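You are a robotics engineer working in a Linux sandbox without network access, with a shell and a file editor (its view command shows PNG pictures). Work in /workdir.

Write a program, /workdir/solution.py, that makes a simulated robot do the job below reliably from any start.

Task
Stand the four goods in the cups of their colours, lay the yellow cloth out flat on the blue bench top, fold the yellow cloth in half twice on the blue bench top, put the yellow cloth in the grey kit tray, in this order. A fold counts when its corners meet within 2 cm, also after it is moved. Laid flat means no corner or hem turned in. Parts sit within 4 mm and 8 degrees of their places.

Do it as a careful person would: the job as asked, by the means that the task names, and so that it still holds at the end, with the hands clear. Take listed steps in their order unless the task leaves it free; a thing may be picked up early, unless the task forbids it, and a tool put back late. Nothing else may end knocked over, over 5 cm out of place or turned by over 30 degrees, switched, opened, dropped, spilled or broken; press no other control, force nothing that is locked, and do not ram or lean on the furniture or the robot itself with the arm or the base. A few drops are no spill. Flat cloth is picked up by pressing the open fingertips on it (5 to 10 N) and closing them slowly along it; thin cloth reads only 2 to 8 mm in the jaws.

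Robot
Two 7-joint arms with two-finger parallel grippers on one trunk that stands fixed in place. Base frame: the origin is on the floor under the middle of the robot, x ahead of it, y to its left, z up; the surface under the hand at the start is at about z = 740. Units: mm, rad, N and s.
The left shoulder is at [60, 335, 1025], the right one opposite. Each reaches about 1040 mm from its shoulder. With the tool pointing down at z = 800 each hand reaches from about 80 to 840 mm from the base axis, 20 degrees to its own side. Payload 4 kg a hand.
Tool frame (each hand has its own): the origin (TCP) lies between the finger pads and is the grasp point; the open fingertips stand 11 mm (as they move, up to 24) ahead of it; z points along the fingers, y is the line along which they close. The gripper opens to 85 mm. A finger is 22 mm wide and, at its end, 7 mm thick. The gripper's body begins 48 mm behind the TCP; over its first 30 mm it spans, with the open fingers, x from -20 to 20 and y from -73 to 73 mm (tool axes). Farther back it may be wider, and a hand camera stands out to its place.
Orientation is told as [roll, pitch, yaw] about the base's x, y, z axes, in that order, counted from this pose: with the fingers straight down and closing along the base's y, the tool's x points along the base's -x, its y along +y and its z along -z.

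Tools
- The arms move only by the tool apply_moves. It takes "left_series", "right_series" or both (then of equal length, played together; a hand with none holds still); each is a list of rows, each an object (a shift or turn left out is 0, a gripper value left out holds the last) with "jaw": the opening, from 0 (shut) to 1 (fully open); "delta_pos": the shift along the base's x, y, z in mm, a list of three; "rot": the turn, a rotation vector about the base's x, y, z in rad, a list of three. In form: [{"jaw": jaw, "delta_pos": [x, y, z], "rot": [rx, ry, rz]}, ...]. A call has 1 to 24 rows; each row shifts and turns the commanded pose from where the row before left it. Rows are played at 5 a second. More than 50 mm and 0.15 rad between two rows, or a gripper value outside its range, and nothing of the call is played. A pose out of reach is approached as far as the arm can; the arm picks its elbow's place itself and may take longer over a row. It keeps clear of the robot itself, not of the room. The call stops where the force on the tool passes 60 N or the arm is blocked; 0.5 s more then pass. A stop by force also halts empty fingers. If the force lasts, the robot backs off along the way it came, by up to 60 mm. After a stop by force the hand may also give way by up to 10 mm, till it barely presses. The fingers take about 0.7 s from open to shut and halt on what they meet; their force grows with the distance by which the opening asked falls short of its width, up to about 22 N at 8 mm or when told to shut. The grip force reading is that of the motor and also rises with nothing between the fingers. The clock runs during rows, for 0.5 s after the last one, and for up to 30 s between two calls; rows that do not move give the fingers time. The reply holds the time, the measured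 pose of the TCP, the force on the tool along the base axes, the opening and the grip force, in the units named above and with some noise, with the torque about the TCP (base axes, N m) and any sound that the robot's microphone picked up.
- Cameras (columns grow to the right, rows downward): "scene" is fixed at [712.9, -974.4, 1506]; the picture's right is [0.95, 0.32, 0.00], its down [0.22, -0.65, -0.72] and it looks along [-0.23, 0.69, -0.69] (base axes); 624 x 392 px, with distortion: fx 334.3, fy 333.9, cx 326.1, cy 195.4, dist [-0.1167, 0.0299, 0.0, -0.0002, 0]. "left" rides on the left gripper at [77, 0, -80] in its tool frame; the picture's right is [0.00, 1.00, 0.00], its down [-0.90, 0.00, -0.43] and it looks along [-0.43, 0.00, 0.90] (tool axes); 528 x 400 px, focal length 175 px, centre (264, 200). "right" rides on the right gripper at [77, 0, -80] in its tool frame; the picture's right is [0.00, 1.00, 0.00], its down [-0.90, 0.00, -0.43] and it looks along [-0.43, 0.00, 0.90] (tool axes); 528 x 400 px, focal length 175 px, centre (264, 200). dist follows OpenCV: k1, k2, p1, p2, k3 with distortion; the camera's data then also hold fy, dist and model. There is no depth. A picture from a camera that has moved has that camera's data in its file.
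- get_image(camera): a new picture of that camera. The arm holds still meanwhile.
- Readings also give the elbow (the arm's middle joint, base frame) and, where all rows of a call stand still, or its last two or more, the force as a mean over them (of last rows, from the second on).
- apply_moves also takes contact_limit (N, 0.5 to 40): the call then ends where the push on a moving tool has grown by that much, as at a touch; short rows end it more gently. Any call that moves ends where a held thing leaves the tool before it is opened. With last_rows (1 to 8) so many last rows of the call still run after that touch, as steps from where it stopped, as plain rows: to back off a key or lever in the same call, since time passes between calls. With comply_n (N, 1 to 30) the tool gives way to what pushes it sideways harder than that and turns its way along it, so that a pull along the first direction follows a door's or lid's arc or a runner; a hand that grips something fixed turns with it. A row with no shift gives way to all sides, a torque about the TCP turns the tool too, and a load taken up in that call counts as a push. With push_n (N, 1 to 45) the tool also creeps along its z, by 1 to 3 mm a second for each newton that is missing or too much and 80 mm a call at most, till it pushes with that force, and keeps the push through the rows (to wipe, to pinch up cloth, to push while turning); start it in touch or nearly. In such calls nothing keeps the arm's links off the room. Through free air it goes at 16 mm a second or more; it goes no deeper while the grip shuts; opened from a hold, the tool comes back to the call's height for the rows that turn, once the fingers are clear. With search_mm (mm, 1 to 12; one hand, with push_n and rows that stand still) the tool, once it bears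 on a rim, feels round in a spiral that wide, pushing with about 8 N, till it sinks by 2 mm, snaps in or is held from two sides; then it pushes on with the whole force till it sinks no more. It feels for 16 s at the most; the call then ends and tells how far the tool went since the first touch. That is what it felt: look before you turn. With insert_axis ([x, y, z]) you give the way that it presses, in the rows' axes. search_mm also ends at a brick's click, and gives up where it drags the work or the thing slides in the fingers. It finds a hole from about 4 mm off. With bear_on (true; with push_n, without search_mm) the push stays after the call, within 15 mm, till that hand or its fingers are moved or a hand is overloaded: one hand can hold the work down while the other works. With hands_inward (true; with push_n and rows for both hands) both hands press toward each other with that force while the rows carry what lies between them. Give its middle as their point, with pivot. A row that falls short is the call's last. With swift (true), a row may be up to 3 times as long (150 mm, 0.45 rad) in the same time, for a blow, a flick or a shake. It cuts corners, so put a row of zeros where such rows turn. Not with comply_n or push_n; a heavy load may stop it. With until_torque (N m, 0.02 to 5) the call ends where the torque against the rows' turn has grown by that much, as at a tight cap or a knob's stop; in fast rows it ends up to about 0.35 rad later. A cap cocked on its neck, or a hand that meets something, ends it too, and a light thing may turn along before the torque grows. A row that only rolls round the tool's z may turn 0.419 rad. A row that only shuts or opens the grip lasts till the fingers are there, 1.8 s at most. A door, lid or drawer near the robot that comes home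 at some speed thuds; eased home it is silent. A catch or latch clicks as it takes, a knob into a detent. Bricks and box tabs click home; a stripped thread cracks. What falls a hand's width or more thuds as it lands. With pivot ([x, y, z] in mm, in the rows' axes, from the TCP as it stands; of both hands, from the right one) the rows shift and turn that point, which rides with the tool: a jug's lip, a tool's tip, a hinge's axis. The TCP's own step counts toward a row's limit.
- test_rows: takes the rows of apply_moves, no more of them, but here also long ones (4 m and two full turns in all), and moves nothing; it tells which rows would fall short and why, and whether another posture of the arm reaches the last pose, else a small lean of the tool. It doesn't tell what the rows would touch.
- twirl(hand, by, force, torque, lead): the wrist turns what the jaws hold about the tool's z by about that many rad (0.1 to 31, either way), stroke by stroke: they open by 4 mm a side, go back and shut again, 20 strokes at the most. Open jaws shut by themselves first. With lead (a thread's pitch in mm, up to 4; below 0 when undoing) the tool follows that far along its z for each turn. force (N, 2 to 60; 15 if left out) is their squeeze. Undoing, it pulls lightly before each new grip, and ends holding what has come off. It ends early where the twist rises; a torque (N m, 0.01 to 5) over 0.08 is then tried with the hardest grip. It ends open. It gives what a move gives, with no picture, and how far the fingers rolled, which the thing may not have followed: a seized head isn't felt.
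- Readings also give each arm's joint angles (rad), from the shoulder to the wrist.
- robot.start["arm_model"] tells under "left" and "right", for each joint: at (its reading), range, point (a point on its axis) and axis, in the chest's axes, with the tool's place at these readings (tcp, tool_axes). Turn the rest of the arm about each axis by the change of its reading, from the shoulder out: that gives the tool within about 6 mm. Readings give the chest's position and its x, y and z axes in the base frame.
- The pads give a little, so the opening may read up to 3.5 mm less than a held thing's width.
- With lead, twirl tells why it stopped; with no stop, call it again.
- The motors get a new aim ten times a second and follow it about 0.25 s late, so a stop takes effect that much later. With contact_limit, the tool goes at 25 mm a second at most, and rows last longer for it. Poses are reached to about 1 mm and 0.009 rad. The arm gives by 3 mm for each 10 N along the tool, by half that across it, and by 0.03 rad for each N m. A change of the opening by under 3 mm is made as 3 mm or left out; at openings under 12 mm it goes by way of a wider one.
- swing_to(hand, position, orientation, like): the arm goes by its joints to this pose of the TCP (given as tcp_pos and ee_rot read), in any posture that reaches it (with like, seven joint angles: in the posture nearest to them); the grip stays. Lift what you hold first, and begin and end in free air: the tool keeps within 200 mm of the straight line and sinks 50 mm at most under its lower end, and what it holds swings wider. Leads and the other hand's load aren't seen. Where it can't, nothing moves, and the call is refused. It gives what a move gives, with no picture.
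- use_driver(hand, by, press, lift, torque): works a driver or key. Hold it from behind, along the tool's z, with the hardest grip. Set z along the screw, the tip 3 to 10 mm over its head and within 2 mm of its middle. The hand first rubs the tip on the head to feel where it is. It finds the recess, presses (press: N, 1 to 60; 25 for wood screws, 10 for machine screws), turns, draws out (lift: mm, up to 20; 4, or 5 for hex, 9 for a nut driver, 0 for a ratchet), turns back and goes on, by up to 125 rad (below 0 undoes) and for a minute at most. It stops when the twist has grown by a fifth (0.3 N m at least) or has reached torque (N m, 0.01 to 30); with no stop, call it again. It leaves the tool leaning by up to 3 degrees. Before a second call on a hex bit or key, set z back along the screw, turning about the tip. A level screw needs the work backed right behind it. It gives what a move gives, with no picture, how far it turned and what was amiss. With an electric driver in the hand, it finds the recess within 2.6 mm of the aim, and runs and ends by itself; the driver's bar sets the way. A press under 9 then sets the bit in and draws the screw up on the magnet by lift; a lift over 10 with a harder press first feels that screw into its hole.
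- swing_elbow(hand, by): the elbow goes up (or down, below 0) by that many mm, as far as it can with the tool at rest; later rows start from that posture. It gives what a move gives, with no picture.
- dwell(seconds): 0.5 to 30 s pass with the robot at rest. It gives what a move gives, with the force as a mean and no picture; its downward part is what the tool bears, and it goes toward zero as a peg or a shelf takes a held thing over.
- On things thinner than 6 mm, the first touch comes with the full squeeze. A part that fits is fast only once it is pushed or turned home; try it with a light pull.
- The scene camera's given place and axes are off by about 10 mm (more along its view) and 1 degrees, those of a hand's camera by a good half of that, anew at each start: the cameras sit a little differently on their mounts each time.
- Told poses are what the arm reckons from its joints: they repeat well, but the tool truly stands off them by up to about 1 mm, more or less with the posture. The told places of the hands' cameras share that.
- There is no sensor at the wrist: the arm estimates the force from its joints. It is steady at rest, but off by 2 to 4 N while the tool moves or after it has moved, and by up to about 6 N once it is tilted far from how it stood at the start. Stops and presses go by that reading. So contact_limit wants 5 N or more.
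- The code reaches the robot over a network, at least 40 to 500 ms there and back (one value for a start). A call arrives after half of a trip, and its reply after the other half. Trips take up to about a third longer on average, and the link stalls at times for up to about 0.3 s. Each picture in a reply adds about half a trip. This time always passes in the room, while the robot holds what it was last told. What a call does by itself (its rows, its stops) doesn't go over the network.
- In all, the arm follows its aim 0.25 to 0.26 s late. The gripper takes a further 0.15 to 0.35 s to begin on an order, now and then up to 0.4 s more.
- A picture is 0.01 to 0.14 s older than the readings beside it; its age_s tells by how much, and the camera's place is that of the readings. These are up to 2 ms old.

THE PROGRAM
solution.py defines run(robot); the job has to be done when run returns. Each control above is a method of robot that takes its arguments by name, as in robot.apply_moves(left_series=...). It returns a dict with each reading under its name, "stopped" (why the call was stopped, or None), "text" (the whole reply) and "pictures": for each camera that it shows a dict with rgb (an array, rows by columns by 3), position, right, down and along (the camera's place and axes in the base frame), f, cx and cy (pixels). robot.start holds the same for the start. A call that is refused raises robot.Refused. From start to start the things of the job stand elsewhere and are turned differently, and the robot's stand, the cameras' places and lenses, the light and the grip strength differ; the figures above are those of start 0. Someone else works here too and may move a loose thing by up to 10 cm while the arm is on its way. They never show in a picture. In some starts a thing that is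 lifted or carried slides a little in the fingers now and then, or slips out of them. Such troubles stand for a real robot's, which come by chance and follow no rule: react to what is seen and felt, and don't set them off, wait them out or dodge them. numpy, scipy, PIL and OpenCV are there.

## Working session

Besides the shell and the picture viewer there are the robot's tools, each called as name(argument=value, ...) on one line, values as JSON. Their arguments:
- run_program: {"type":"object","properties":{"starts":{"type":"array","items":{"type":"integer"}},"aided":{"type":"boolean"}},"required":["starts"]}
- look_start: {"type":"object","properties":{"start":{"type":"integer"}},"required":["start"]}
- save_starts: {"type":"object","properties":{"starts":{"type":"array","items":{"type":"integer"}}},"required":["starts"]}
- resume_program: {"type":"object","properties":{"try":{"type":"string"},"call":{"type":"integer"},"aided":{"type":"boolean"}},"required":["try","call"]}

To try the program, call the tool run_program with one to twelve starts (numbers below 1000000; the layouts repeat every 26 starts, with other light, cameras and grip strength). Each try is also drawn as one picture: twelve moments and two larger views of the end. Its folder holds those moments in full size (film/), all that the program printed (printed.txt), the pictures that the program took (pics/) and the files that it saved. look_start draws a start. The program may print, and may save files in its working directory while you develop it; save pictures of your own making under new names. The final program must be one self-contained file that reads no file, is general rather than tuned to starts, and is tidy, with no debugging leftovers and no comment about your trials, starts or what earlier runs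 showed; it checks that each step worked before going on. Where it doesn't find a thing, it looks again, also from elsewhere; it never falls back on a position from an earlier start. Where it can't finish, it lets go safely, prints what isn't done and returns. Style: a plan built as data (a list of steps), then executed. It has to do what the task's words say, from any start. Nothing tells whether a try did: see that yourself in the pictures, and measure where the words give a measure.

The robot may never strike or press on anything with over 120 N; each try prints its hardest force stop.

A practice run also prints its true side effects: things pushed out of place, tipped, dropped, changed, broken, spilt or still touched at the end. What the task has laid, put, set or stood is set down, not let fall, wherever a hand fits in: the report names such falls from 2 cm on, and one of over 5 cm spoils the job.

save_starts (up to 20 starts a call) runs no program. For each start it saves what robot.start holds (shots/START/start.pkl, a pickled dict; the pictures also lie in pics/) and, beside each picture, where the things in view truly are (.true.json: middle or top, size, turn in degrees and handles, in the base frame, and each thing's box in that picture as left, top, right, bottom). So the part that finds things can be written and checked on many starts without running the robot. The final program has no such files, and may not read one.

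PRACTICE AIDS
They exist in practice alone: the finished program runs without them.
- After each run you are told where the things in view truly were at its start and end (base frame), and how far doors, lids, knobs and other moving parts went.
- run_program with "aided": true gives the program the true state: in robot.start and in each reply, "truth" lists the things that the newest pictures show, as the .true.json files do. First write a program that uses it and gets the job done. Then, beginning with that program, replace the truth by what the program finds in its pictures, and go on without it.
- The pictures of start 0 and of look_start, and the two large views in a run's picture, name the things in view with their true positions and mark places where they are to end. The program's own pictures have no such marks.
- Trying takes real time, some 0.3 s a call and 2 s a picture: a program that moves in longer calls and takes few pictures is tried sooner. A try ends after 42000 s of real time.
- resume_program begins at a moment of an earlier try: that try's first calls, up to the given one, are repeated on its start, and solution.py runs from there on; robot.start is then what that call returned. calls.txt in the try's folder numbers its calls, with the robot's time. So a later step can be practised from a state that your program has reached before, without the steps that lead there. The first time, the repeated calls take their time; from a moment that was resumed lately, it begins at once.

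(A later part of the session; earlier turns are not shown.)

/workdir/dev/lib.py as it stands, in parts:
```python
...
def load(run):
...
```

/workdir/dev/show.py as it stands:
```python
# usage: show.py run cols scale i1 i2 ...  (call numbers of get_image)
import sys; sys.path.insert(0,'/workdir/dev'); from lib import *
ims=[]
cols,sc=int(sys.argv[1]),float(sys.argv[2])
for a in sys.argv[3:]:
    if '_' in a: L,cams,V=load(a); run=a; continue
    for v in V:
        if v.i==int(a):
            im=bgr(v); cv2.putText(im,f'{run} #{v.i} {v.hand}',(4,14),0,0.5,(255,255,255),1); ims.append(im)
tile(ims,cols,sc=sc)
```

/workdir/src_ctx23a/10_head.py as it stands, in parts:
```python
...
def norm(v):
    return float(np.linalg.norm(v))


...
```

```bash
cd /workdir; for d in runs/098_*; do echo "== $d"; grep -E "^## (folded|stowed|Could|Done: lay|res (taken|down|hanging))|size\?|stow " $d/dbg.txt | sed -E 's/\[\[.*\]\] \[.*\] open/open/; s/ tip .*//' | awk '{ if ($1=="size?" && last!~/folded|stowed/) next; last=$0; print}' | cut -c1-150; done
```

```text
== runs/098_start118
== runs/098_start123
## Done: lay the cloth out flat.
## folded call 201 open 0.50 top 751.00 err 316/316
    size? 0.50 [0.25 2.67 2.43 3.93] [4.89 4.98 0.57 1.15] 3.84
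## res taken call 234 rel [[272, -120, -2], [275, -116, -2], [-17, -11, 8], [-19, -15, 12]] jaws 2.40 85.10
## res down call 243 rel [[1, -32, -13], [4, -28, -13], [12, -20, 8], [4, -22, 11]] jaws 2.40 2.00
## folded call 254 open 0.25 top 763.00 err 14/10
    size? 0.25 [-5.06  2.29  3.7   5.11] [3.06 3.57 5.99 3.23] 4.09
## res taken call 291 rel [[-24, -3, -4], [-28, -5, -1], [-26, -8, 3], [-27, -11, 14]] jaws 5.50 85.10
    stow 0 (0.55, 0.55) -21.14
## res hanging call 297 rel [[-6, 15, 20], [-6, 13, 22], [-5, 9, 24], [-3, 2, 30]] jaws 5.30 2.00
## res down call 307 rel [[-19, -15, 2], [-22, -17, 3], [-21, -17, 8], [-22, -16, 18]] jaws 4.80 2.00
## stowed call 319 open 0.23 top 775.00 err 9/9
    size? 0.24 [-6.54 -1.34  4.79  5.09] [1.27 7.26 6.16 4.42] 7.89
== runs/098_start124
## Done: lay the cloth out flat.
## folded call 229 open 0.51 top 754.00 err 318/318
    size? 0.50 [1.05 1.51 2.24 4.32] [4.47 0.8  0.88 6.53] 4.60
## res taken call 259 rel [[272, -119, 0], [271, -122, 2], [-18, -19, 15], [-10, -22, 19]] jaws 2.90 85.10
## res down call 269 rel [[1, -23, -8], [2, -26, -5], [7, -29, 14], [-8, -23, 19]] jaws 2.60 1.90
## folded call 285 open 0.26 top 768.00 err 15/14
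    size? 0.25 [-2.31 -2.29  5.11 12.13] [ 1.56  3.55 12.66  1.46] 10.17
## res taken call 321 rel [[-8, -3, 0], [-10, -4, 2], [-19, -10, 8], [-26, -19, 14]] jaws 5.10 85.10
    stow 0 (0.55, 0.55) 16.50
## res hanging call 331 rel [[-3, 4, 9], [-3, 1, 10], [-5, -1, 22], [-7, -5, 32]] jaws 5.80 2.90
## res down call 339 rel [[-6, -6, 2], [-3, -7, 7], [-7, -15, 16], [-8, -18, 22]] jaws 4.80 2.60
## stowed call 349 open 0.26 top 768.00 err 16/15
    size? 0.26 [-2.34  3.99  4.04 11.95] [2.5  3.42 5.73 5.56] 4.34
== runs/098_start126
## Done: lay the cloth out flat.
## folded call 217 open 0.51 top 749.00 err 320/320
    size? 0.50 [ 0.94  1.74 -0.84  7.57] [5.61 5.65 1.02 2.48] 4.12
## res taken call 248 rel [[274, -123, -3], [274, -126, 0], [-1, -25, 19], [-8, -24, 20]] jaws 2.20 85.10
## res down call 272 rel [[-6, -22, -12], [-6, -24, -9], [-10, -23, 19], [-9, -22, 19]] jaws 2.20 3.00
## folded call 286 open 0.23 top 775.00 err 16/8
    size? 0.22 [-23.58 -12.47   1.4    5.15] [4.52 2.88 1.65 3.07] 6.01
## res taken call 322 rel [[-18, -3, 0], [-22, 0, 2], [-20, -6, 3], [-14, -9, 7]] jaws 6.30 85.10
    stow 0 (0.55, 0.55) 16.50
## res hanging call 328 rel [[-3, -1, 16], [-4, 11, 16], [-1, 12, 17], [-4, 6, 18]] jaws 5.50 1.90
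## res down call 335 rel [[-22, -8, 2], [-15, -11, 3], [-17, -12, 6], [-10, -11, 10]] jaws 5.50 1.90
## stowed call 349 open 0.23 top 780.00 err 22/21
## Could not put the cloth in the tray: the cloth is not all in the tray.
== runs/098_start131
## Done: lay the cloth out flat.
## folded call 314 open 0.51 top 752.00 err 317/317
    size? 0.50 [-1.12  2.85  2.76  3.79] [5.36 0.93 0.91 2.37] 3.45
## res taken call 346 rel [[273, -120, 1], [270, -117, 3], [-18, -11, 8], [-23, -17, 14]] jaws 2.80 85.20
## res down call 354 rel [[1, -32, -12], [-2, -31, -10], [10, -19, 9], [5, -26, 14]] jaws 2.80 2.50
## folded call 365 open 0.26 top 760.00 err 15/12
    size? 0.26 [-0.07  3.73  4.38  6.16] [3.66 0.57 3.03 1.73] 3.39
## res taken call 399 rel [[-28, -6, -2], [-26, -8, -1], [-31, -9, 11], [-25, -11, 13]] jaws 4.30 84.90
    stow 12 (0.55, 0.55) 7.13
## res hanging call 405 rel [[-12, 14, 20], [-13, 11, 22], [-3, 2, 29], [-5, 7, 33]] jaws 4.00 4.30
## res down call 410 rel [[-19, -19, 1], [-17, -20, 2], [-24, -17, 16], [-20, -15, 17]] jaws 4.00 4.00
## stowed call 424 open 0.24 top 781.00 err 8/8
    size? 0.24 [-28.31   1.5    3.11   5.79] [2.33 2.09 8.66 6.98] 6.01
== runs/098_start133
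## Done: lay the cloth out flat.
== runs/098_start136
## Done: lay the cloth out flat.
## folded call 200 open 0.51 top 753.00 err 318/318
    size? 0.50 [-0.84  3.03 -1.86  5.5 ] [7.58 1.   0.63 6.07] 4.78
## res taken call 233 rel [[24, -14, -2], [272, -117, -2], [268, -119, 1], [-17, -26, 20]] jaws 2.30 85.10
## res down call 252 rel [[5, -24, -13], [1, -27, -11], [-26, 13, 6], [-7, -29, 20]] jaws 2.70 4.60
## folded call 265 open 0.26 top 763.00 err 49/45
    size? 0.26 [-5.27  2.58  6.57 15.06] [ 2.55  3.49 12.39  2.87] 9.65
## res taken call 313 rel [[6, 16, -2], [-25, -22, 12], [6, -22, 15], [-5, -23, 16]] jaws 4.20 85.10
    stow 0 (0.55, 0.55) 16.50
## res hanging call 321 rel [[6, 11, -8], [-6, -23, 12], [-7, -19, 20], [-11, -5, 32]] jaws 4.20 2.70
## res down call 333 rel [[-4, 15, -8], [-17, -21, 21], [11, -11, 23], [2, -15, 24]] jaws 4.20 2.70
## stowed call 345 open 0.27 top 763.00 err 55/53
    size? 0.27 [ 0.58  4.25  8.65 13.18] [ 2.61 10.21 13.11  3.26] 10.83
== runs/098_start138
## Done: lay the cloth out flat.
## folded call 230 open 0.51 top 751.00 err 318/318
    size? 0.50 [-0.03  0.27  0.6   6.49] [6.91 0.97 0.9  5.81] 4.85
## res taken call 261 rel [[277, -124, -4], [274, -122, -2], [-12, -8, 5], [-17, -14, 11]] jaws 2.30 85.20
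## res down call 273 rel [[5, -31, -10], [3, -29, -8], [9, -15, 7], [3, -19, 11]] jaws 2.30 2.00
## folded call 286 open 0.26 top 764.00 err 12/8
    size? 0.25 [-1.59  0.82  1.08  6.27] [5.18 4.35 2.65 1.62] 3.09
## res taken call 328 rel [[-23, -15, 10], [-25, -13, 10], [-23, -13, 12], [-21, -12, 12]] jaws 4.40 85.20
    stow 0 (0.55, 0.55) 16.50
## res hanging call 334 rel [[-3, 1, 25], [-7, 3, 28], [-6, 6, 29], [-5, 3, 29]] jaws 4.00 2.00
## res down call 339 rel [[-20, -18, 13], [-17, -19, 14], [-17, -15, 14], [-17, -17, 15]] jaws 4.00 2.00
## stowed call 353 open 0.23 top 779.00 err 22/22
    size? 0.23 [-17.15 -10.13   1.68   7.18] [7.41 8.61 9.24 1.9 ] 8.34
== runs/098_start139
## Done: lay the cloth out flat.
## folded call 312 open 0.51 top 756.00 err 318/318
    size? 0.50 [1.16 1.82 3.5  4.26] [6.31 5.63 0.02 1.09] 4.57
## res taken call 351 rel [[272, -114, -3], [271, -117, -2], [-1, -17, 15], [-2, -26, 20]] jaws 2.70 85.20
## res down call 369 rel [[3, -26, -13], [2, -28, -12], [-12, -15, 14], [-10, -25, 22]] jaws 3.20 2.40
## folded call 382 open 0.27 top 771.00 err 16/15
    size? 0.26 [ 5.21  6.09  6.64 11.83] [ 2.32  8.14 16.4   2.29] 14.88
## res taken call 416 rel [[-12, -14, 10], [-13, -14, 11], [-7, -15, 12], [-24, -14, 14]] jaws 4.40 84.80
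    stow 0 (0.55, 0.55) 16.50
## res hanging call 424 rel [[-5, -10, 17], [-6, -4, 20], [-6, -4, 22], [-5, 0, 30]] jaws 4.40 4.10
## res down call 434 rel [[-7, -14, 14], [-8, -15, 15], [-3, -12, 16], [-20, -18, 17]] jaws 4.10 3.60
== runs/098_start140
== runs/098_start141
## Done: lay the cloth out flat.
## folded call 248 open 0.51 top 754.00 err 316/316
    size? 0.51 [-0.86  2.72  3.85  6.3 ] [6.35 1.35 2.07 8.26] 5.60
## res taken call 278 rel [[271, -120, -2], [270, -121, 3], [-18, -18, 14], [-12, -23, 20]] jaws 2.30 85.30
## res down call 286 rel [[-2, -28, -12], [-3, -28, -6], [7, -27, 15], [-8, -25, 19]] jaws 2.30 2.30
## folded call 299 open 0.26 top 765.00 err 17/13
    size? 0.26 [-3.26  5.87  5.91  7.35] [3.14 4.7  8.06 1.93] 5.58
## res taken call 338 rel [[-6, 4, -5], [-22, -5, 2], [-26, -7, 5], [-28, -14, 14]] jaws 4.00 84.80
    stow 12 (0.55, 0.55) 12.90
## res hanging call 344 rel [[-1, 9, 1], [-4, 11, 20], [-4, 9, 24], [-4, 2, 32]] jaws 4.00 4.80
## res down call 349 rel [[-6, -1, -6], [-17, -12, 5], [-23, -15, 6], [-23, -18, 17]] jaws 4.00 4.40
## stowed call 361 open 0.26 top 762.00 err 29/28
    size? 0.26 [1.   2.09 5.66 6.75] [3.4  2.5  5.31 0.62] 5.69
== runs/098_start142
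## Done: lay the cloth out flat.
## folded call 254 open 0.51 top 751.00 err 318/318
    size? 0.50 [0.37 0.47 2.85 3.68] [5.63 4.27 0.66 0.9 ] 3.73
## res taken call 287 rel [[267, -119, 2], [263, -121, 3], [-24, -16, 11], [-23, -19, 14]] jaws 2.30 85.10
## res down call 297 rel [[4, -30, -8], [0, -31, -5], [5, -26, 14], [15, -23, 17]] jaws 2.30 2.30
## folded call 312 open 0.26 top 760.00 err 19/16
    size? 0.25 [1.   1.9  4.59 5.85] [2.53 4.57 6.97 2.07] 4.87
## res taken call 349 rel [[-20, 8, -11], [-23, 5, -8], [-27, -6, 3], [-29, -3, 10]] jaws 3.60 85.10
    stow 0 (0.55, 0.55) 16.50
## res hanging call 357 rel [[-5, 21, 7], [-4, 22, 10], [-6, 12, 22], [3, 9, 27]] jaws 3.60 4.00
## res down call 365 rel [[-22, -7, -8], [-18, -8, -6], [-19, -17, 6], [-27, -9, 12]] jaws 3.60 3.60
## stowed call 381 open 0.26 top 767.00 err 20/13
    size? 0.26 [-0.31  5.45  6.44  8.97] [7.39 1.64 5.59 1.17] 6.72
```

```bash
cd /workdir && ls -la runs/098_start123/log.pkl && python3 dev/show.py 3 0.9 098_start123 319 098_start124 349 098_start126 349 098_start131 424 098_start136 345 098_start138 353 098_start141 361 098_start142 381
```

```text
-rw-r--r-- 1 agent agent 8290998 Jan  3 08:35 runs/098_start123/log.pkl
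```

View /workdir/view/a.png

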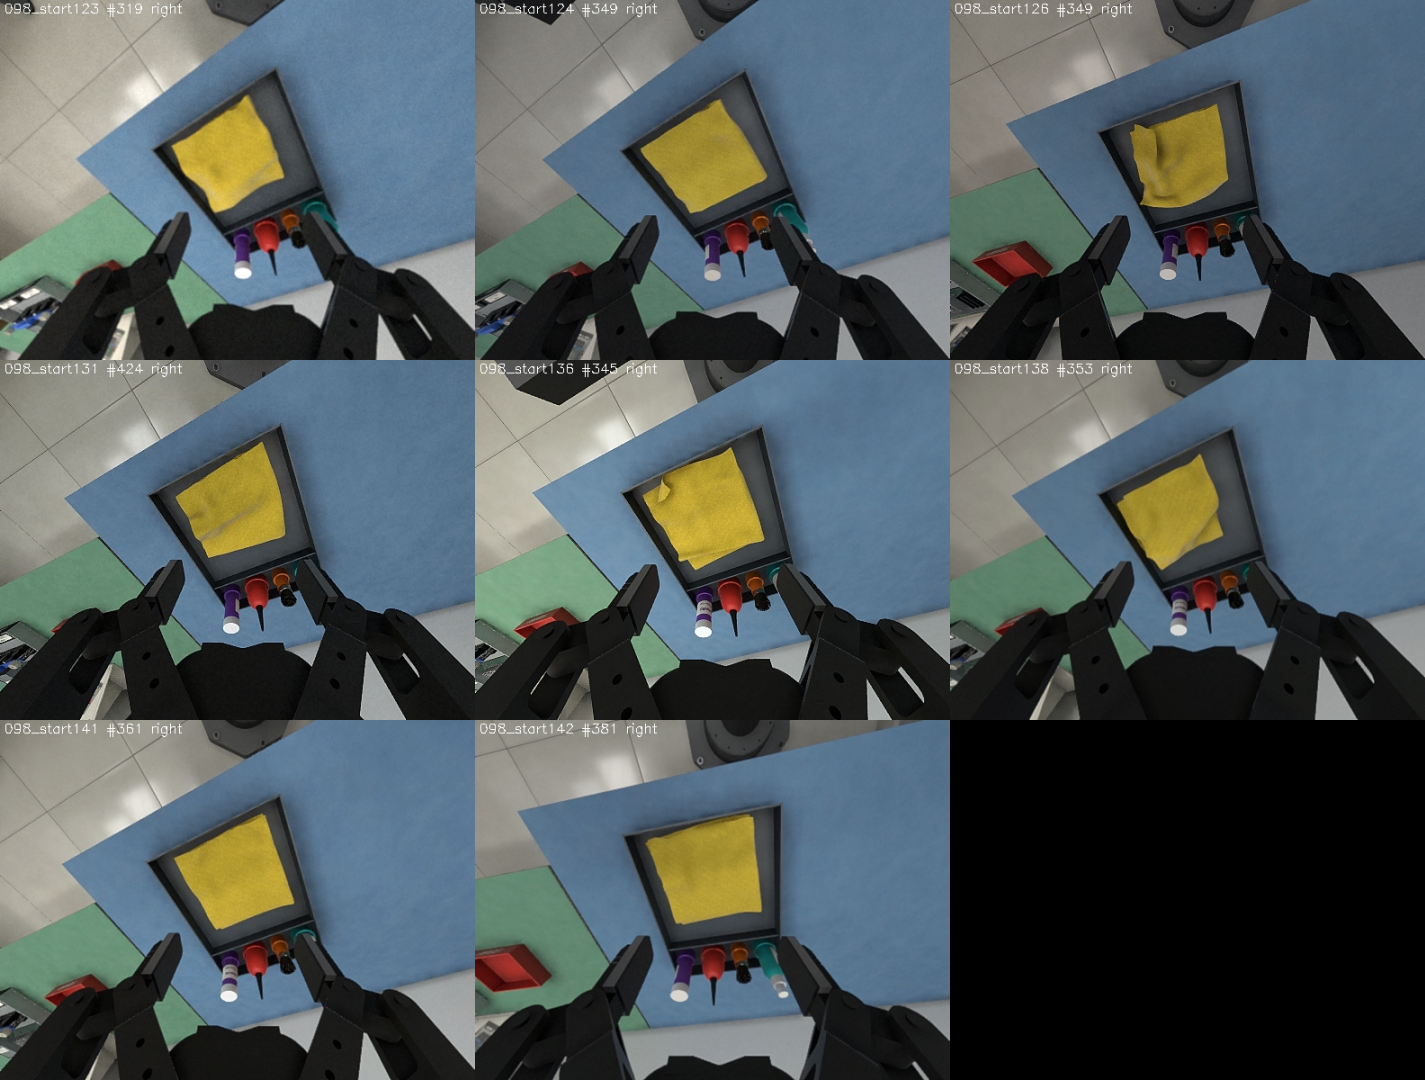

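```bash
cd /workdir && for s in 123 131 138 141; do grep -E "^## res" runs/098_start$s/dbg.txt | sed -E 's/## res ([a-z]+) call ([0-9]+).*/\1:\2/' | tr '\n' ' '; echo; done; python3 dev/show.py 4 0.75 098_start123 297 298 301 302 303 307 308 098_start131 405 406 408 410 411 098_start138 334 335 337 339 340
```

```text
under:225 fed:232 taken:234 pinched:238 down:243 out:247 up:249 under:282 fed:289 taken:291 pinched:295 hanging:297 over:301 down:307 out:311 up:315 
under:337 fed:344 taken:346 pinched:350 down:354 out:358 up:360 under:390 fed:397 taken:399 pinched:403 hanging:405 over:408 down:410 out:414 up:416 
under:251 fed:259 taken:261 pinched:265 down:273 out:277 up:279 under:318 fed:326 taken:328 pinched:332 hanging:334 over:337 down:339 out:343 up:347 
under:269 fed:276 taken:278 pinched:282 down:286 out:290 up:292 under:329 fed:336 taken:338 pinched:342 hanging:344 over:347 down:349 out:353 up:355 
```

View /workdir/view/a.png

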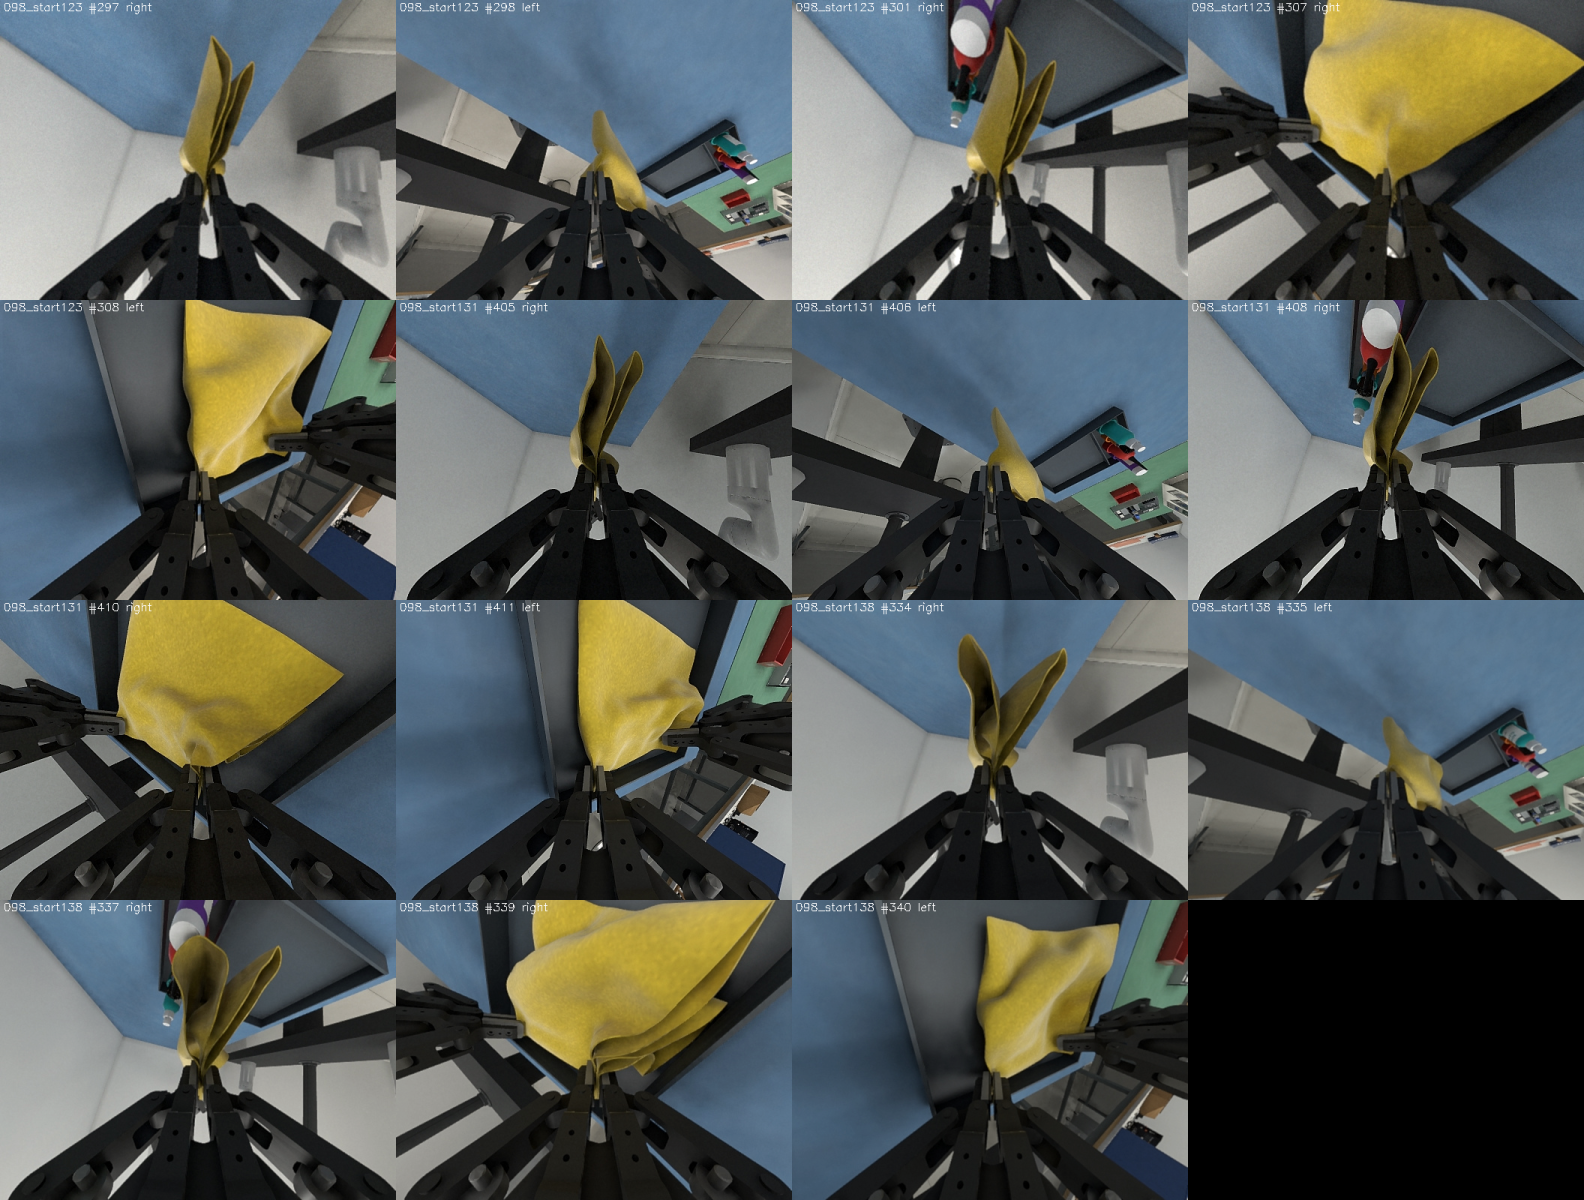

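```bash
cd /workdir && cat > dev/t_c.py <<'EOF'
# corner offsets (relative to their mean, layer order bottom..top after fold 2, in the sheet's frame at each stage)
import sys,glob,pickle,re,numpy as np
np.set_printoptions(precision=0,suppress=True,linewidth=200)
for d in sorted(glob.glob('/workdir/runs/%s_*'%sys.argv[1])):
    if sys.argv[2:] and d.split('start')[1] not in sys.argv[2:]: continue
    L=pickle.load(open(d+'/log.pkl','rb'))
    def tr(i):
        for e in L[i::-1]:
            for t in e[1].get('truth') or []:
                if 'own_corners' in t: return t
    order=None; first=True
    for line in open(d+'/dbg.txt'):
        m=re.match(r'## (?:res )?(folded|turned|stowed|under|fed|taken|pinched|down|out|up) call (\d+)',line)
        if not m: continue
        t=tr(min(int(m[2]),len(L)-1)); c=np.array(t['own_corners']); D=np.linalg.norm(c[:,None]-c,axis=2).max()
        if D>150: order=None; continue
        if order is None: order=np.argsort(c[:,2]); print(d[-12:])
        c=c[order]; o=c[:,:2].mean(0); u=o-t['centre'][:2]; a=np.arctan2(u[1],u[0])
        A=np.array([[np.cos(a+s),np.sin(a+s)] for s in (np.pi/4,-np.pi/4)])
        r=np.c_[(c[:,:2]-o)@A.T,c[:,2]-740]
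        print('  %-7s %3d  %2d  '%(m[1],int(m[2]),D),'  '.join('%3d %3d %3d'%tuple(np.round(x)) for x in r))
EOF
python3 dev/t_c.py 098 123 124 131 139 141 142 | grep -vE "pinched|  out "
```

```text
098_start123
  down    243  26    -2   7   1    0   3   1    4  -7  22   -2  -3  25
  up      249  13    -2   4   1    0  -1   1    5  -4  10   -4   1   7
  folded  254  13    -2   4   1    0  -1   1    5  -4  10   -4   1   7
  turned  262  11    -1   3   1    1  -2   1    4  -2   9   -3   2   3
  turned  269  15    -1   3  -6    1  -2  -5    4  -2   8   -4   1  -2
  under   282  12    -1   3   2    0  -2   2    3  -2  13   -3   1   4
  fed     289  18    -1   2 -15    0  -3 -13    5   1   2   -5   1  -8
  taken   291  19    -1   2   3   -4  -1   0    4  -1  18    1  -1   7
  down    307  16     1   1  21   -1  -2  20    0   1  36    1   0  26
  up      315   9     2  -1   6   -3  -3   5    2   5   9   -1  -1   8
  stowed  319   9     2  -1   6   -3  -3   5    2   5   9   -1  -1   8
098_start124
  down    269  28     0  -2   5    2   0   7    7   1  27   -9   1  32
  up      278  14    -4  -5   3   -2  -3   5    7   6   6   -1   2  11
  folded  285  14    -4  -5   3   -2  -3   5    7   6   6   -1   2  11
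  turned  293  16    -5  -5   3   -3  -3   5    8   6   6    0   3  11
  turned  300  16    -5  -5   3   -3  -4   5    8   6   6    0   3  11
  under   311  17    -5  -4   3   -3  -3   5    8   4  10    0   2  14
  fed     319  21    -6  -6  -9   -3  -4  -8    8   6   2    1   5   6
  taken   321  27    -9  -5   3   -7  -3   5   13   5  17    2   3  11
  down    339  23    -5   0  20   -4  -3  25    6   2  40    3   1  34
  up      345  15    -7  -1   6   -5  -3   7    5   4  11    8   0  10
  stowed  349  15    -7  -1   6   -5  -3   7    5   4  11    8   0  10
098_start131
  down    354  26    -1   6   1   -4   6   3    4 -10  22    1  -1  27
  up      360  15    -3   1   1   -5   2   2    4  -5  12    3   2  10
  folded  365  15    -3   1   1   -5   2   2    4  -5  12    3   2  10
  turned  372  14    -3   2   1   -4   1   2    3  -5  13    3   3  11
  turned  379  16    -3   1  -4   -5   1  -3    4  -5  10    4   3   7
  under   390  16    -3   1  -3   -5   1  -1    4  -5  11    4   3   8
  fed     397  16    -3  -2 -18   -5  -2 -16    4  -1  -3    4   4  -9
  taken   399  16    -1  -1   3   -2   1   2    1  -3  17    2   3  15
  down    410  16     2  -3  20    1  -1  19   -3   0  35   -1   4  34
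  up      416   8    -1  -4   5   -2  -1   5   -1   1  10    4   3   8
  stowed  424   8    -1  -4   5   -2  -1   5   -1   1  10    4   3   8
098_start139
  down    369  37     8   0   1    7   2   2  -10  -6  28   -5   3  36
  up      375  15     0  -2   1    0   0   2   -2  -6   5    2   8   9
  folded  382  15     0  -2   1    0   0   2   -2  -6   5    2   8   9
  turned  390  15     1  -3   1    0   0   1   -2  -6   4    1   9   8
  turned  397  17     1  -4  -4   -1  -1  -4   -2  -6   1    2  11   4
  under   406  20     2  -3   4    1   0   4   -5  -6   7    1   9  18
  fed     414  20     1  -3  -3   -1  -1  -2   -2  -8   2    2  12   6
  taken   416  17    -1  -2  13   -1  -1  14   -1  -7  15    3  10  17
  down    434  18    -1  -3  32    0  -1  33   -2  -7  34    3  11  35
  up      440  24     3  -1   5    4  -5   6   -1  -9  10   -6  15   8
098_start141
  down    286  31     0   1   1   -1   1   7    8  -3  28   -7   0  32
  up      292  16    -1  -2   1    0  -1   5    7   0   5   -6   2  15
  folded  299  16    -1  -2   1    0  -1   5    7   0   5   -6   2  15
  turned  307  15     0  -2   1   -1  -2   4    6   1   5   -6   3  14
  turned  314  22    -2  -5  -8    1  -1   1    7   1   5   -5   4  13
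  under   329  25    -6  -6  -5    0   1   7    8   0  10   -3   4  18
  fed     336  29    -9 -14 -14    1   0 -13    8   6  -2    0   8   3
  taken   338  34   -14 -10   1    0   2   8   11   4  20    3   5  11
  down    349  33   -11 -11  13    0   0  24    7   6  36    4   6  25
  up      355  29   -14 -12   5    1   0   6    7   7  12    5   5  10
  stowed  361  29   -14 -12   5    1   0   6    7   7  12    5   5  10
098_start142
  down    297  28    -1   3   4   -5   5   7   -1  -1  26    7  -7  29
  up      305  18    -3   0   4   -6   2   5    0   1  13    9  -4  15
  folded  312  18    -3   0   4   -6   2   5    0   1  13    9  -4  15
  turned  321  17    -2  -1   2   -5   1   2    0   2  13    7  -2  15
  turned  329  17    -3  -2  -1   -5   0   0    1   2  10    6  -1  13
  under   340  18    -2  -1  -1   -5   1  -1    1   2  10    6  -2  14
  fed     347  22    -5  -2 -13   -9   1 -14    7  -1  -1    7   3   2
  taken   349  25    -8  -1  -6   -4   0  -3    7  -1   8    5   2  15
  down    365  20    -2  -4  12   -3   0  10    7  -2  24   -1   5  30
  up      377  19    -4   0   8   -3  -1   9    9  -1  17   -1   2  27
  stowed  381  19    -4   0   8   -3  -1   9    9  -1  17   -1   2  27
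```

```bash
cd /workdir && cat dev/st.py | head -30; python3 dev/st.py 098 | cut -c1-900
```

```text
# usage: st.py NNN : action sequence per start from dbg.txt alone (true lies_open after each; {close-up bluntness})
import sys,re,glob,numpy as np
for d in sorted(glob.glob(f'/workdir/runs/{sys.argv[1]}_start*')):
    s=''; act='S'; t=0
    for l in open(d+'/dbg.txt'):
        m=re.match(r'(\d+) t(\d+)',l)
        if m: t=m[2]
        m=re.match(r'## (seen|folded|stowed) call (\d+) .* open (\S+)',l)
        if m:
            s+=f" {act}{float(m[3])*100:.0f}" if m[1]=='seen' else f" {m[1][0].upper()}@{t}"; act='-'
        elif l.startswith('## hold'):
            k=l.split()[-4]; act={'turn':'U','tip':'T','length':'L','edge':'D' if 'drag' in l else 'E'}.get(k,k)
        elif l.startswith('## stroke'): w=eval(re.match(r'## stroke (\[.*\]) comfort',l)[1]); act='w' if len(w)==2 else 'b' if len(w[0])==3 else 'g'
        elif l.startswith('## corner'): s+='{%.0f}'%float(l.split()[-1])
        elif l.startswith('    pinched'):
            j=eval(re.search(r'\[.*?\]',l)[0])
            if min(j)<=0.7 or max(j)>=18: s+=' '+act+'x'
        elif 'another try' in l: s+=' !'+l.split(': ',1)[1][:22].replace(' ','_')
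    print(d.split('_start')[1],s.replace('}{',','))
118  S22 T59 L53 E78 L45 E60 E54 T44 L50 E48 T45 T46 L42 E44 L44 E46 T40 T34 L37 E73 E91 w97
123  S22 T49 L51 Ex E51 E76 w80 E95 w100{2,2,4,1} F@358 F@458 S@577
124  S21 T50 L45 E60 E56 E63 E92 w98{9} g99{2,3,4,1} F@463 F@576 S@709
126  S26 T44 L47 E71 E72 w83 D92 w98{3,1,1,-0} F@447 -x -x F@589 S@719 -23 -23 T26 T27 T32 L51 E92
131  !stopped_in_row_3_(righ !stopped_in_row_5_(righ !stopped_in_row_7_(righ S23 T32 L47 E72 L54 E93 w96 w91{2,6,6,6,6,2,1} w99{1,3,3,3} F@528 F@622 S@729
133  S24 T49 L56 E78 L49 E67 E64 E70 E69 E70 E67 T34 L32 E48 L48 E48 T36 T45 L37 E47 L37 E85 w95 w98{-0,2,-3,5}
136  S19 T34 L44 E48 L64 E94 w98{-2,3,5} g98{5,2} F@367 -x F@492 S@641
138  S22 T26 T51 L47 E88 w93 w98 w98{3,2,4,5} g99{2} F@397 F@500 S@614
139  !stopped_in_row_5_(righ !stopped_in_row_13_(rig S19 T40 L54 E96 w98{3,3} g99 b99 g99{3} U76 E95 w99{11} g99{11} b100{5} g100{6,3,1,0} F@635 -x F@775
140  S22 T34 L42 T33 L44 E85 w93 w94{2,11} g94 b95{3,7} g94{5} b94{5} U72 E95 w99{3,4} g99 b99{10} g99{10,2} U75 E96 w100{10} g99{10} b99{10} g99{10,1,2,1} U75 E90 w96
141  !it_slid_in_the_fingers S18 T40 L45 E66 E94 w100{3,5,5,4,0} F@399 F@493 S@604
142  !it_slid_in_the_fingers S22 T57 L49 E67 E93 w99{1,1,3,4} F@427 F@536 S@660
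```

```bash
cd /workdir && for s in 136 126 139; do grep -E "^## (res|turned|folded)|present|  fed|pinched" runs/098_start$s/dbg.txt | awk '/## folded/{n++} n==1' | sed -E 's/\] \[[0-9, ]*\] open.*//' | cut -c1-170; done; python3 dev/show.py 4 0.75 098_start136 $(grep -E "get_image" runs/098_start136/dbg.txt | awk '$1>=200 && $1<=252 {print $1}')
```

```text
## folded call 200 [[294, 170, 746], [291, -145, 744], [294, -148, 741], [295, 164, 741]
    present 1.21 [-47.11   0.75] 2.00
## turned call 211 [[321, 129, 742], [618, 27, 744], [621, 29, 741], [324, 129, 741]
    present -0.04 [-76.8   40.33] 2.00
## turned call 218 [[246, 169, 736], [540, 66, 744], [544, 67, 741], [259, 169, 727]
    present -0.03 [-3.53  0.38] 2.00
## res under call 224 rel [[13, -43, -23], [294, -145, -9], [-1, -41, -8], [290, -146, -6]] jaws 66.50 85.10 tip [250. 212. 750.] F [0. 0. 0.]
    fed 22.53 20.64 [ 5.57 -6.88]
## res fed call 231 rel [[14, -45, -23], [-18, -44, -9], [274, -138, -9], [270, -140, -6]] jaws 66.50 85.10 tip [250. 212. 750.] F [0. 0. 1.]
## res taken call 233 rel [[24, -14, -2], [272, -117, -2], [268, -119, 1], [-17, -26, 20]] jaws 2.30 85.10 tip [252. 191. 743.] F [-1.  2.  2.]
    pinched [0.0] [743]
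    pinched [4.9] [743]
## res pinched call 245 rel [[23, -14, -2], [274, -113, -2], [270, -114, 1], [-17, -26, 20]] jaws 2.30 4.90 tip [252. 191. 743.] F [-1.  1.  1.]
## res down call 252 rel [[5, -24, -13], [1, -27, -11], [-26, 13, 6], [-7, -29, 20]] jaws 2.70 4.60 tip [521. 102. 754.] F [-0.  2.  1.]
## res out call 256 rel [[23, 3, -40], [17, -11, -39], [19, 1, -38], [-10, 25, -19]] jaws 16.70 18.20 tip [503.  75. 781.] F [-1.  1.  1.]
## res up call 258 rel [[23, 2, -100], [17, -12, -99], [19, 0, -98], [-10, 24, -79]] jaws 16.70 18.20 tip [503.  76. 841.] F [-2.  1.  2.]
## folded call 217 [[400, -102, 743], [391, 210, 743], [394, 218, 741], [401, -100, 741]
    present 1.17 [ -51.95 -127.69] 13.20
## turned call 226 [[669, -20, 744], [376, 83, 743], [369, 90, 741], [668, -17, 741]
    present -0.03 [-29.16   0.36] 13.20
## turned call 233 [[642, -19, 744], [349, 81, 741], [342, 88, 738], [642, -16, 741]
    present -0.04 [-1.11  1.36] 13.20
## res under call 239 rel [[292, -147, -10], [292, -150, -7], [-5, -44, 1], [0, -50, 2]] jaws 66.20 85.10 tip [350. 131. 751.] F [1. 0. 1.]
    fed 20.11 19.11 [10.87 -8.65]
## res fed call 246 rel [[273, -143, -9], [273, -146, -6], [-6, -47, -3], [-5, -48, -1]] jaws 66.20 85.10 tip [350. 130. 750.] F [-0.  0.  1.]
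## res taken call 248 rel [[274, -123, -3], [274, -126, 0], [-1, -25, 19], [-8, -24, 20]] jaws 2.20 85.10 tip [349. 110. 744.] F [0. 1. 4.]
    pinched [0.0] [742]
    pinched [0.0] [742]
    pinched [3.0] [742]
## res pinched call 266 rel [[274, -113, -3], [275, -116, 0], [-9, -24, 19], [-1, -25, 19]] jaws 2.20 3.00 tip [349. 110. 744.] F [-0.  1.  5.]
## res down call 272 rel [[-6, -22, -12], [-6, -24, -9], [-10, -23, 19], [-9, -22, 19]] jaws 2.20 3.00 tip [625.  18. 753.] F [2. 3. 2.]
## res out call 276 rel [[12, 4, -39], [13, 1, -37], [18, 7, -33], [18, 1, -25]] jaws 16.30 16.60 tip [607.  -8. 780.] F [1. 1. 1.]
## res up call 281 rel [[11, 4, -99], [12, 1, -97], [17, 7, -93], [17, 1, -85]] jaws 16.30 16.60 tip [608.  -8. 840.] F [2. 0. 2.]
## folded call 312 [[298, 157, 741], [306, -161, 741], [303, -161, 742], [302, 150, 756]
    present 1.18 [-54.41  15.89] 2.00
## turned call 325 [[320, 124, 741], [621, 23, 741], [621, 20, 742], [328, 126, 756]
    present -0.04 [-79.13  43.38] 2.00
## turned call 335 [[245, 167, 739], [543, 66, 741], [542, 64, 742], [251, 170, 754]
    present -0.04 [-1.86  2.41] 2.00
## res under call 341 rel [[291, -144, -10], [290, -146, -9], [-5, -41, 1], [3, -36, 10]] jaws 66.50 85.20 tip [252. 210. 751.] F [ 3. -1.  2.]
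    fed 20.86 21.04 [ 4.36 -3.44]
## res fed call 349 rel [[272, -136, -10], [271, -138, -9], [-6, -46, -1], [-18, -35, 0]] jaws 66.50 85.20 tip [252. 210. 751.] F [ 2. -1.  2.]
## res taken call 351 rel [[272, -114, -3], [271, -117, -2], [-1, -17, 15], [-2, -26, 20]] jaws 2.70 85.20 tip [252. 189. 744.] F [3. 1. 4.]
    pinched [0.0] [743]
    pinched [2.4] [743]
## res pinched call 362 rel [[273, -109, -2], [272, -111, -1], [-1, -17, 15], [-2, -26, 21]] jaws 2.70 2.40 tip [252. 189. 743.] F [3. 1. 3.]
## res down call 369 rel [[3, -26, -13], [2, -28, -12], [-12, -15, 14], [-10, -25, 22]] jaws 3.20 2.40 tip [522. 106. 754.] F [4. 3. 1.]
## res out call 373 rel [[21, 0, -40], [20, -2, -39], [20, 4, -36], [20, -11, -32]] jaws 17.20 16.30 tip [504.  80. 781.] F [4. 0. 1.]
## res up call 375 rel [[21, 1, -100], [20, -1, -99], [20, 5, -96], [20, -10, -92]] jaws 17.20 16.30 tip [504.  79. 841.] F [3. 0. 2.]
```

View /workdir/view/a.png

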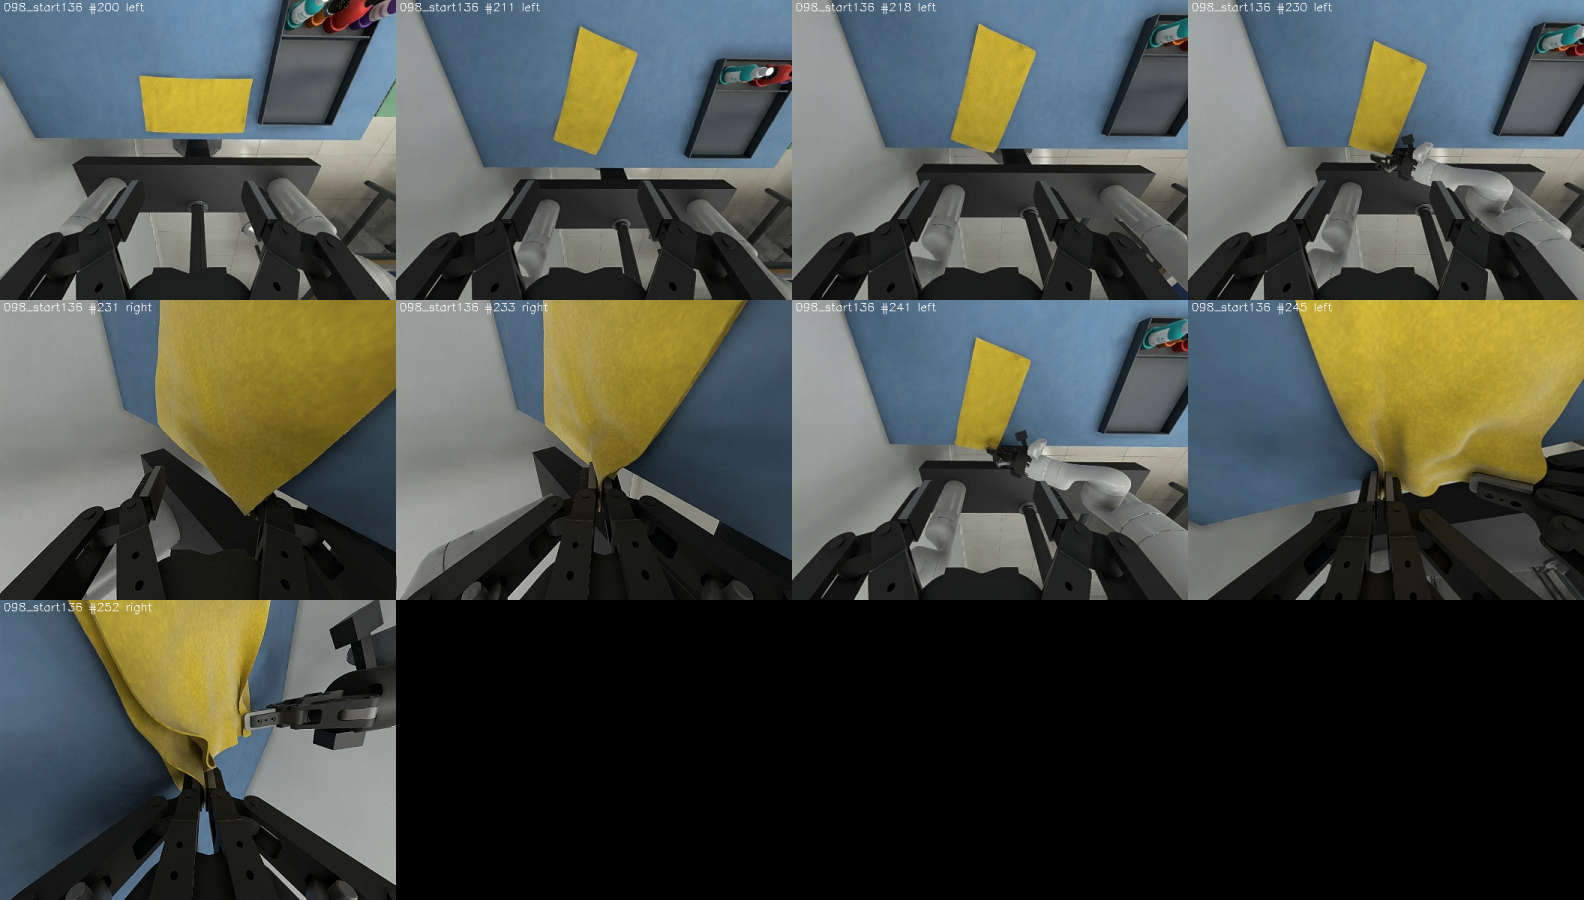

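```bash
cd /workdir && cat > dev/t_u.py <<'EOF'
# corner positions (x from the bench edge, y from the lower fingertip, z over bench) before the finger, under, fed, taken
import sys,glob,pickle,re,numpy as np
for d in sorted(sum((glob.glob('/workdir/runs/%s_*'%a) for a in sys.argv[1:]),[])):
    near=pickle.load(open(d+'/job.pkl','rb'))['bench'][0]; S={}
    for line in open(d+'/dbg.txt'):
        m=re.match(r'## turned call \d+ (\[\[.*?\]\])',line)
        if m: S={'before':np.array(eval(m[1]),float)}
        m=re.match(r'## res (under|fed|taken) call (\d+) rel (\[\[.*?\]\]) jaws (\S+) .*tip \[(.*?)\]',line)
        if m:
            tip=np.array(m[5].split(),float); S[m[1]]=np.array(eval(m[3]))+tip
            if m[1]=='taken':
                o=[]
                for k,c in S.items():
                    c=c[c[:,0]<near+60]; c=c[np.argsort(c[:,2])]-[near,tip[1],740]
                    o.append(' '.join('%3d,%3d,%3d'%tuple(np.round(x)) for x in c[[0,-1]]))
                print(d[-12:].replace('start',''),len(c),' | '.join(o),m[4])
EOF
python3 dev/t_u.py 097 098 | sort -k2,2 -s
```

```text
097_130 2 -21,-17, -3 -17,-23,  7 | -21,-16,  6 -16,-23, 11 | -30,-20,  3 -22,-21,  4 | -26,-17, 17 -30,-20, 20 2.40
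097_131 2 -23,-22, -2 -21,-23,  4 | -20,-22, 11 -20,-21, 13 | -33,-18,  2 -25,-23,  7 | -38,-13, 12 -38,-12, 14 2.50
097_131 2 -23,-26, -2 -21,-27,  4 | -29, -5, -8 -38,-20,  9 | -28, -2,-12 -53,-18,  0 | -55,-17,  1 -58,-11,  4 2.50
097_131 2 -17,-22, -8 -21,-20,  9 |  -9,-20,  1 -18,-21, 20 | -13,-14, -4 -37,-14,  4 | -19,-11, 11 -35,-19, 18 2.80
097_132 2 -14,-31,  0 -25,-21,  4 | -15,-32,  9 -24,-20, 11 | -31,-23,  8 -23,-29,  9 | -31,-22, 20 -24,-28, 26 2.50
097_133 2 -15,-21,-11 -16,-23, -2 |  -8,-16, -1 -16,-22, 12 | -14,-16, -1 -36,-16, -1 | -13,-11, 11 -31,-18, 19 3.60
097_134 2 -17,-20,-15 -19,-18, 10 | -11,-12, -3 -17,-16, 15 | -16, -9, -5 -33, -8, 16 | -20, -5,  6 -26,-13, 14 2.40
097_135 2 -22,-16, -4 -26,-21,  0 | -21,-16,  6 -26,-21,  9 | -37,-19,  1 -24,-18,  3 | -30, -9, 11 -35,-20, 20 2.40
097_135 2 -19,-21, -2 -24,-24,  1 | -18,-20,  6 -24,-23,  8 | -33,-22,  5 -23,-21,  5 | -21,-19, 19 -32,-23, 23 2.40
097_136 2 -22,-24,  1 -13,-26,  3 | -20,-22, 10 -12,-24, 11 | -38,-17, -2 -31,-19,  2 | -34,-19, 17 -25,-20, 19 2.30
097_136 2 -22,-23,  1 -13,-25,  3 | -27, -5, -8 -26,-20,  3 | -29, -3,-11 -36,-24, -3 | -29, -4,  4 -40,-28, 26 2.70
097_136 2 -19,-24, -3 -18,  3, -1 | -18,  3,  2 -19,-24,  6 | -32, 13,-17 -36,-15, -8 | -39,  9, -5 -38,-13, 13 1.90
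097_138 2 -27,  5, -3 -22,-19,  3 | -28,  5, -2 -20,-19,  8 | -35, 10,-19 -31,-16, -4 | -41,  5,  1 -30,-15, 17 2.30
097_139 2 -18,-16,  2 -17,-19, 13 | -16,-15,  5 -16,-18, 16 | -29,-16,  0 -35,-14,  9 | -30,-15, 14 -31,-20, 20 2.70
097_139 2 -21,-23,  1 -10,-31, 12 | -19,-22, 13  -7,-29, 20 | -30,-24, 16 -20,-26, 24 | -29,-23, 22 -18,-26, 25 2.40
097_141 2 -23,-19,  3 -21,-19,  4 | -21,-17, 13 -20,-18, 14 | -33,-16, 12 -23,-21, 13 | -29,-15, 15 -28,-17, 18 2.30
097_142 2 -16,-17,  7 -18,-20, 15 | -16,-17,  8 -18,-20, 15 | -34,-10, -3 -38,-14,  4 | -30,-14, 13 -33,-19, 19 2.60
098_123 2 -20,-16, -2 -22,-19, 10 | -20,-16,  4 -21,-18, 14 | -32,-12, -4 -38,-13,  3 | -32,-11, 11 -34,-15, 15 2.40
098_124 2 -17,-27,  1 -25,-22,  1 | -24,-20,  8 -17,-27,  9 | -40,-16, -2 -33,-21,  1 | -33,-19, 18 -25,-22, 22 2.90
098_126 2 -23,-22, -2 -16,-29,  1 | -20,-23, 12 -15,-29, 13 | -21,-27,  7 -20,-28,  9 | -17,-25, 23 -24,-24, 24 2.20
098_131 2 -19,-19,  0 -24,-22,  2 | -18,-19,  8 -23,-21, 11 | -31,-15, -2 -40,-15, -2 | -32,-11, 10 -37,-17, 16 2.80
098_136 2  -7,-22,-13 -20,-22, -4 |  -3,-22,-13 -17,-20,  2 |  -2,-24,-13 -34,-23,  1 |  10,-14,  1 -31,-26, 23 2.30
098_138 2 -21,-18,  2 -16,-13,  2 | -15,-12,  5 -21,-18,  6 | -28, -8, -2 -34,-12, -2 | -28, -8, 10 -33,-14, 16 2.30
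098_139 2 -22,-22, -1 -16,-19, 14 | -20,-20, 12 -12,-15, 21 | -21,-25, 10 -33,-14, 11 | -16,-17, 19 -17,-26, 24 2.70
098_141 2 -14,-27, -2 -21,-21, -1 | -11,-26,  7 -20,-20,  8 | -39,-16, -2 -33,-21, -1 | -34,-18, 17 -28,-23, 23 2.30
098_142 2 -22,-23,-10 -20,-25, -4 | -21,-19,  0 -20,-24, 10 | -40,-18, -8 -39,-19, -3 | -39,-16, 15 -38,-19, 18 2.30
097_131 4 -31,-13,-17 -29,-13,  4 | -25,-10, -6 -28,-12, 17 | -41, -7,-25 -45,  0, -6 | -41, -7,  0 -43,  3, 14 4.00
097_132 4  -8,-21,  1 -23,-19, 13 |  -7,-21,  4 -23,-19, 13 | -23,-11, -6 -40, -8,  5 | -23,-10, 12 -38,-14, 19 4.50
097_133 4 -19,-14, -1 -14, -9, 11 | -19,-14, -1 -14, -8, 11 | -34, -3,-10 -31,  4,  3 | -33, -5,  5   1,-14, 12 3.60
097_135 4 -31,-20, -2 -26,-14,  8 | -30,-22,  4 -26,-14, 12 | -41,-21, -4  -6,-28, 12 | -42, -9, 14  -8,-22, 23 4.10
097_138 4 -27,-14, -5 -17,-22,  5 | -28,-14,  3  -2,-37, 19 | -42, -6,-11 -19,-31, 19 | -50, -6,  8 -24,-28, 30 4.00
097_139 4 -26,-14, -1 -25,-19,  9 | -26,-14,  6 -25,-18, 17 | -39, -6, -9 -42,-10,  2 | -42, -7, 10 -41,-11, 16 4.10
097_141 4 -15,-21,  1 -23,-11,  7 | -14,-21,  4 -23,-11, 10 | -41, -6,-14 -32, -8, -8 | -40,  2,  4 -48, -6,  9 4.40
097_142 4 -25,-23,-10 -26,-20,  3 | -16,-15, -2 -25,-18, 17 | -30, -4,-12 -44, -8, 12 | -32, -5,  5 -39,-12, 17 5.60
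098_123 4 -27,-13, -6 -25,-19,  8 | -27,-13,  2 -24,-19, 13 | -39, -1,-15 -41, -7,  2 | -39, -3,  0 -42,-11, 18 5.50
098_124 4 -10,-10,  3 -19,-11, 11 | -10,-10,  3 -18,-12, 14 | -21, -3, -9 -34, -5,  6 | -23, -3,  3 -41,-19, 17 5.10
098_126 4 -19,-14, -2 -24,-19, 14 | -19,-14, -1 -24,-13, 15 | -32, -3,-14 -42, -2,  9 | -34, -3,  4 -30, -9, 11 6.30
098_131 4 -25,-12, -4 -22,-20, 10 | -25,-12, -3 -22,-20, 11 | -36, -4,-18 -39,-10, -3 | -42, -6,  2 -39,-11, 17 4.30
098_136 4 -11,-29,  0  11,  5, 22 |  -5,-27,  7  12,  6, 22 | -39,-25, -3 -21, 19, 17 | -10, 16,  4 -21,-23, 22 4.20
098_138 4 -24,-20, -9 -22,-15,  7 | -26,-20,  2 -22,-15, 13 | -39,-17, -7 -38, -9,  5 | -39,-15, 14 -37,-12, 16 4.40
098_139 4 -15,-22, -4 -29,-18,  4 | -16,-22,  4 -27,-17, 18 | -30,-14, -3 -45,-10,  6 | -28,-14, 13 -40,-14, 17 4.40
098_141 4 -17,-14, -8 -24, -8, 13 | -12,-12, -4 -22,-10, 18 | -17,  0,-14 -41,  1,  3 | -21,  4,  1 -43,-14, 20 4.00
098_142 4 -23,-10, -1 -27,-18, 13 | -23,-10, -1 -26,-18, 14 | -33,  3,-14 -41,-11,  2 | -35,  8, -6 -44, -3, 15 3.60
```

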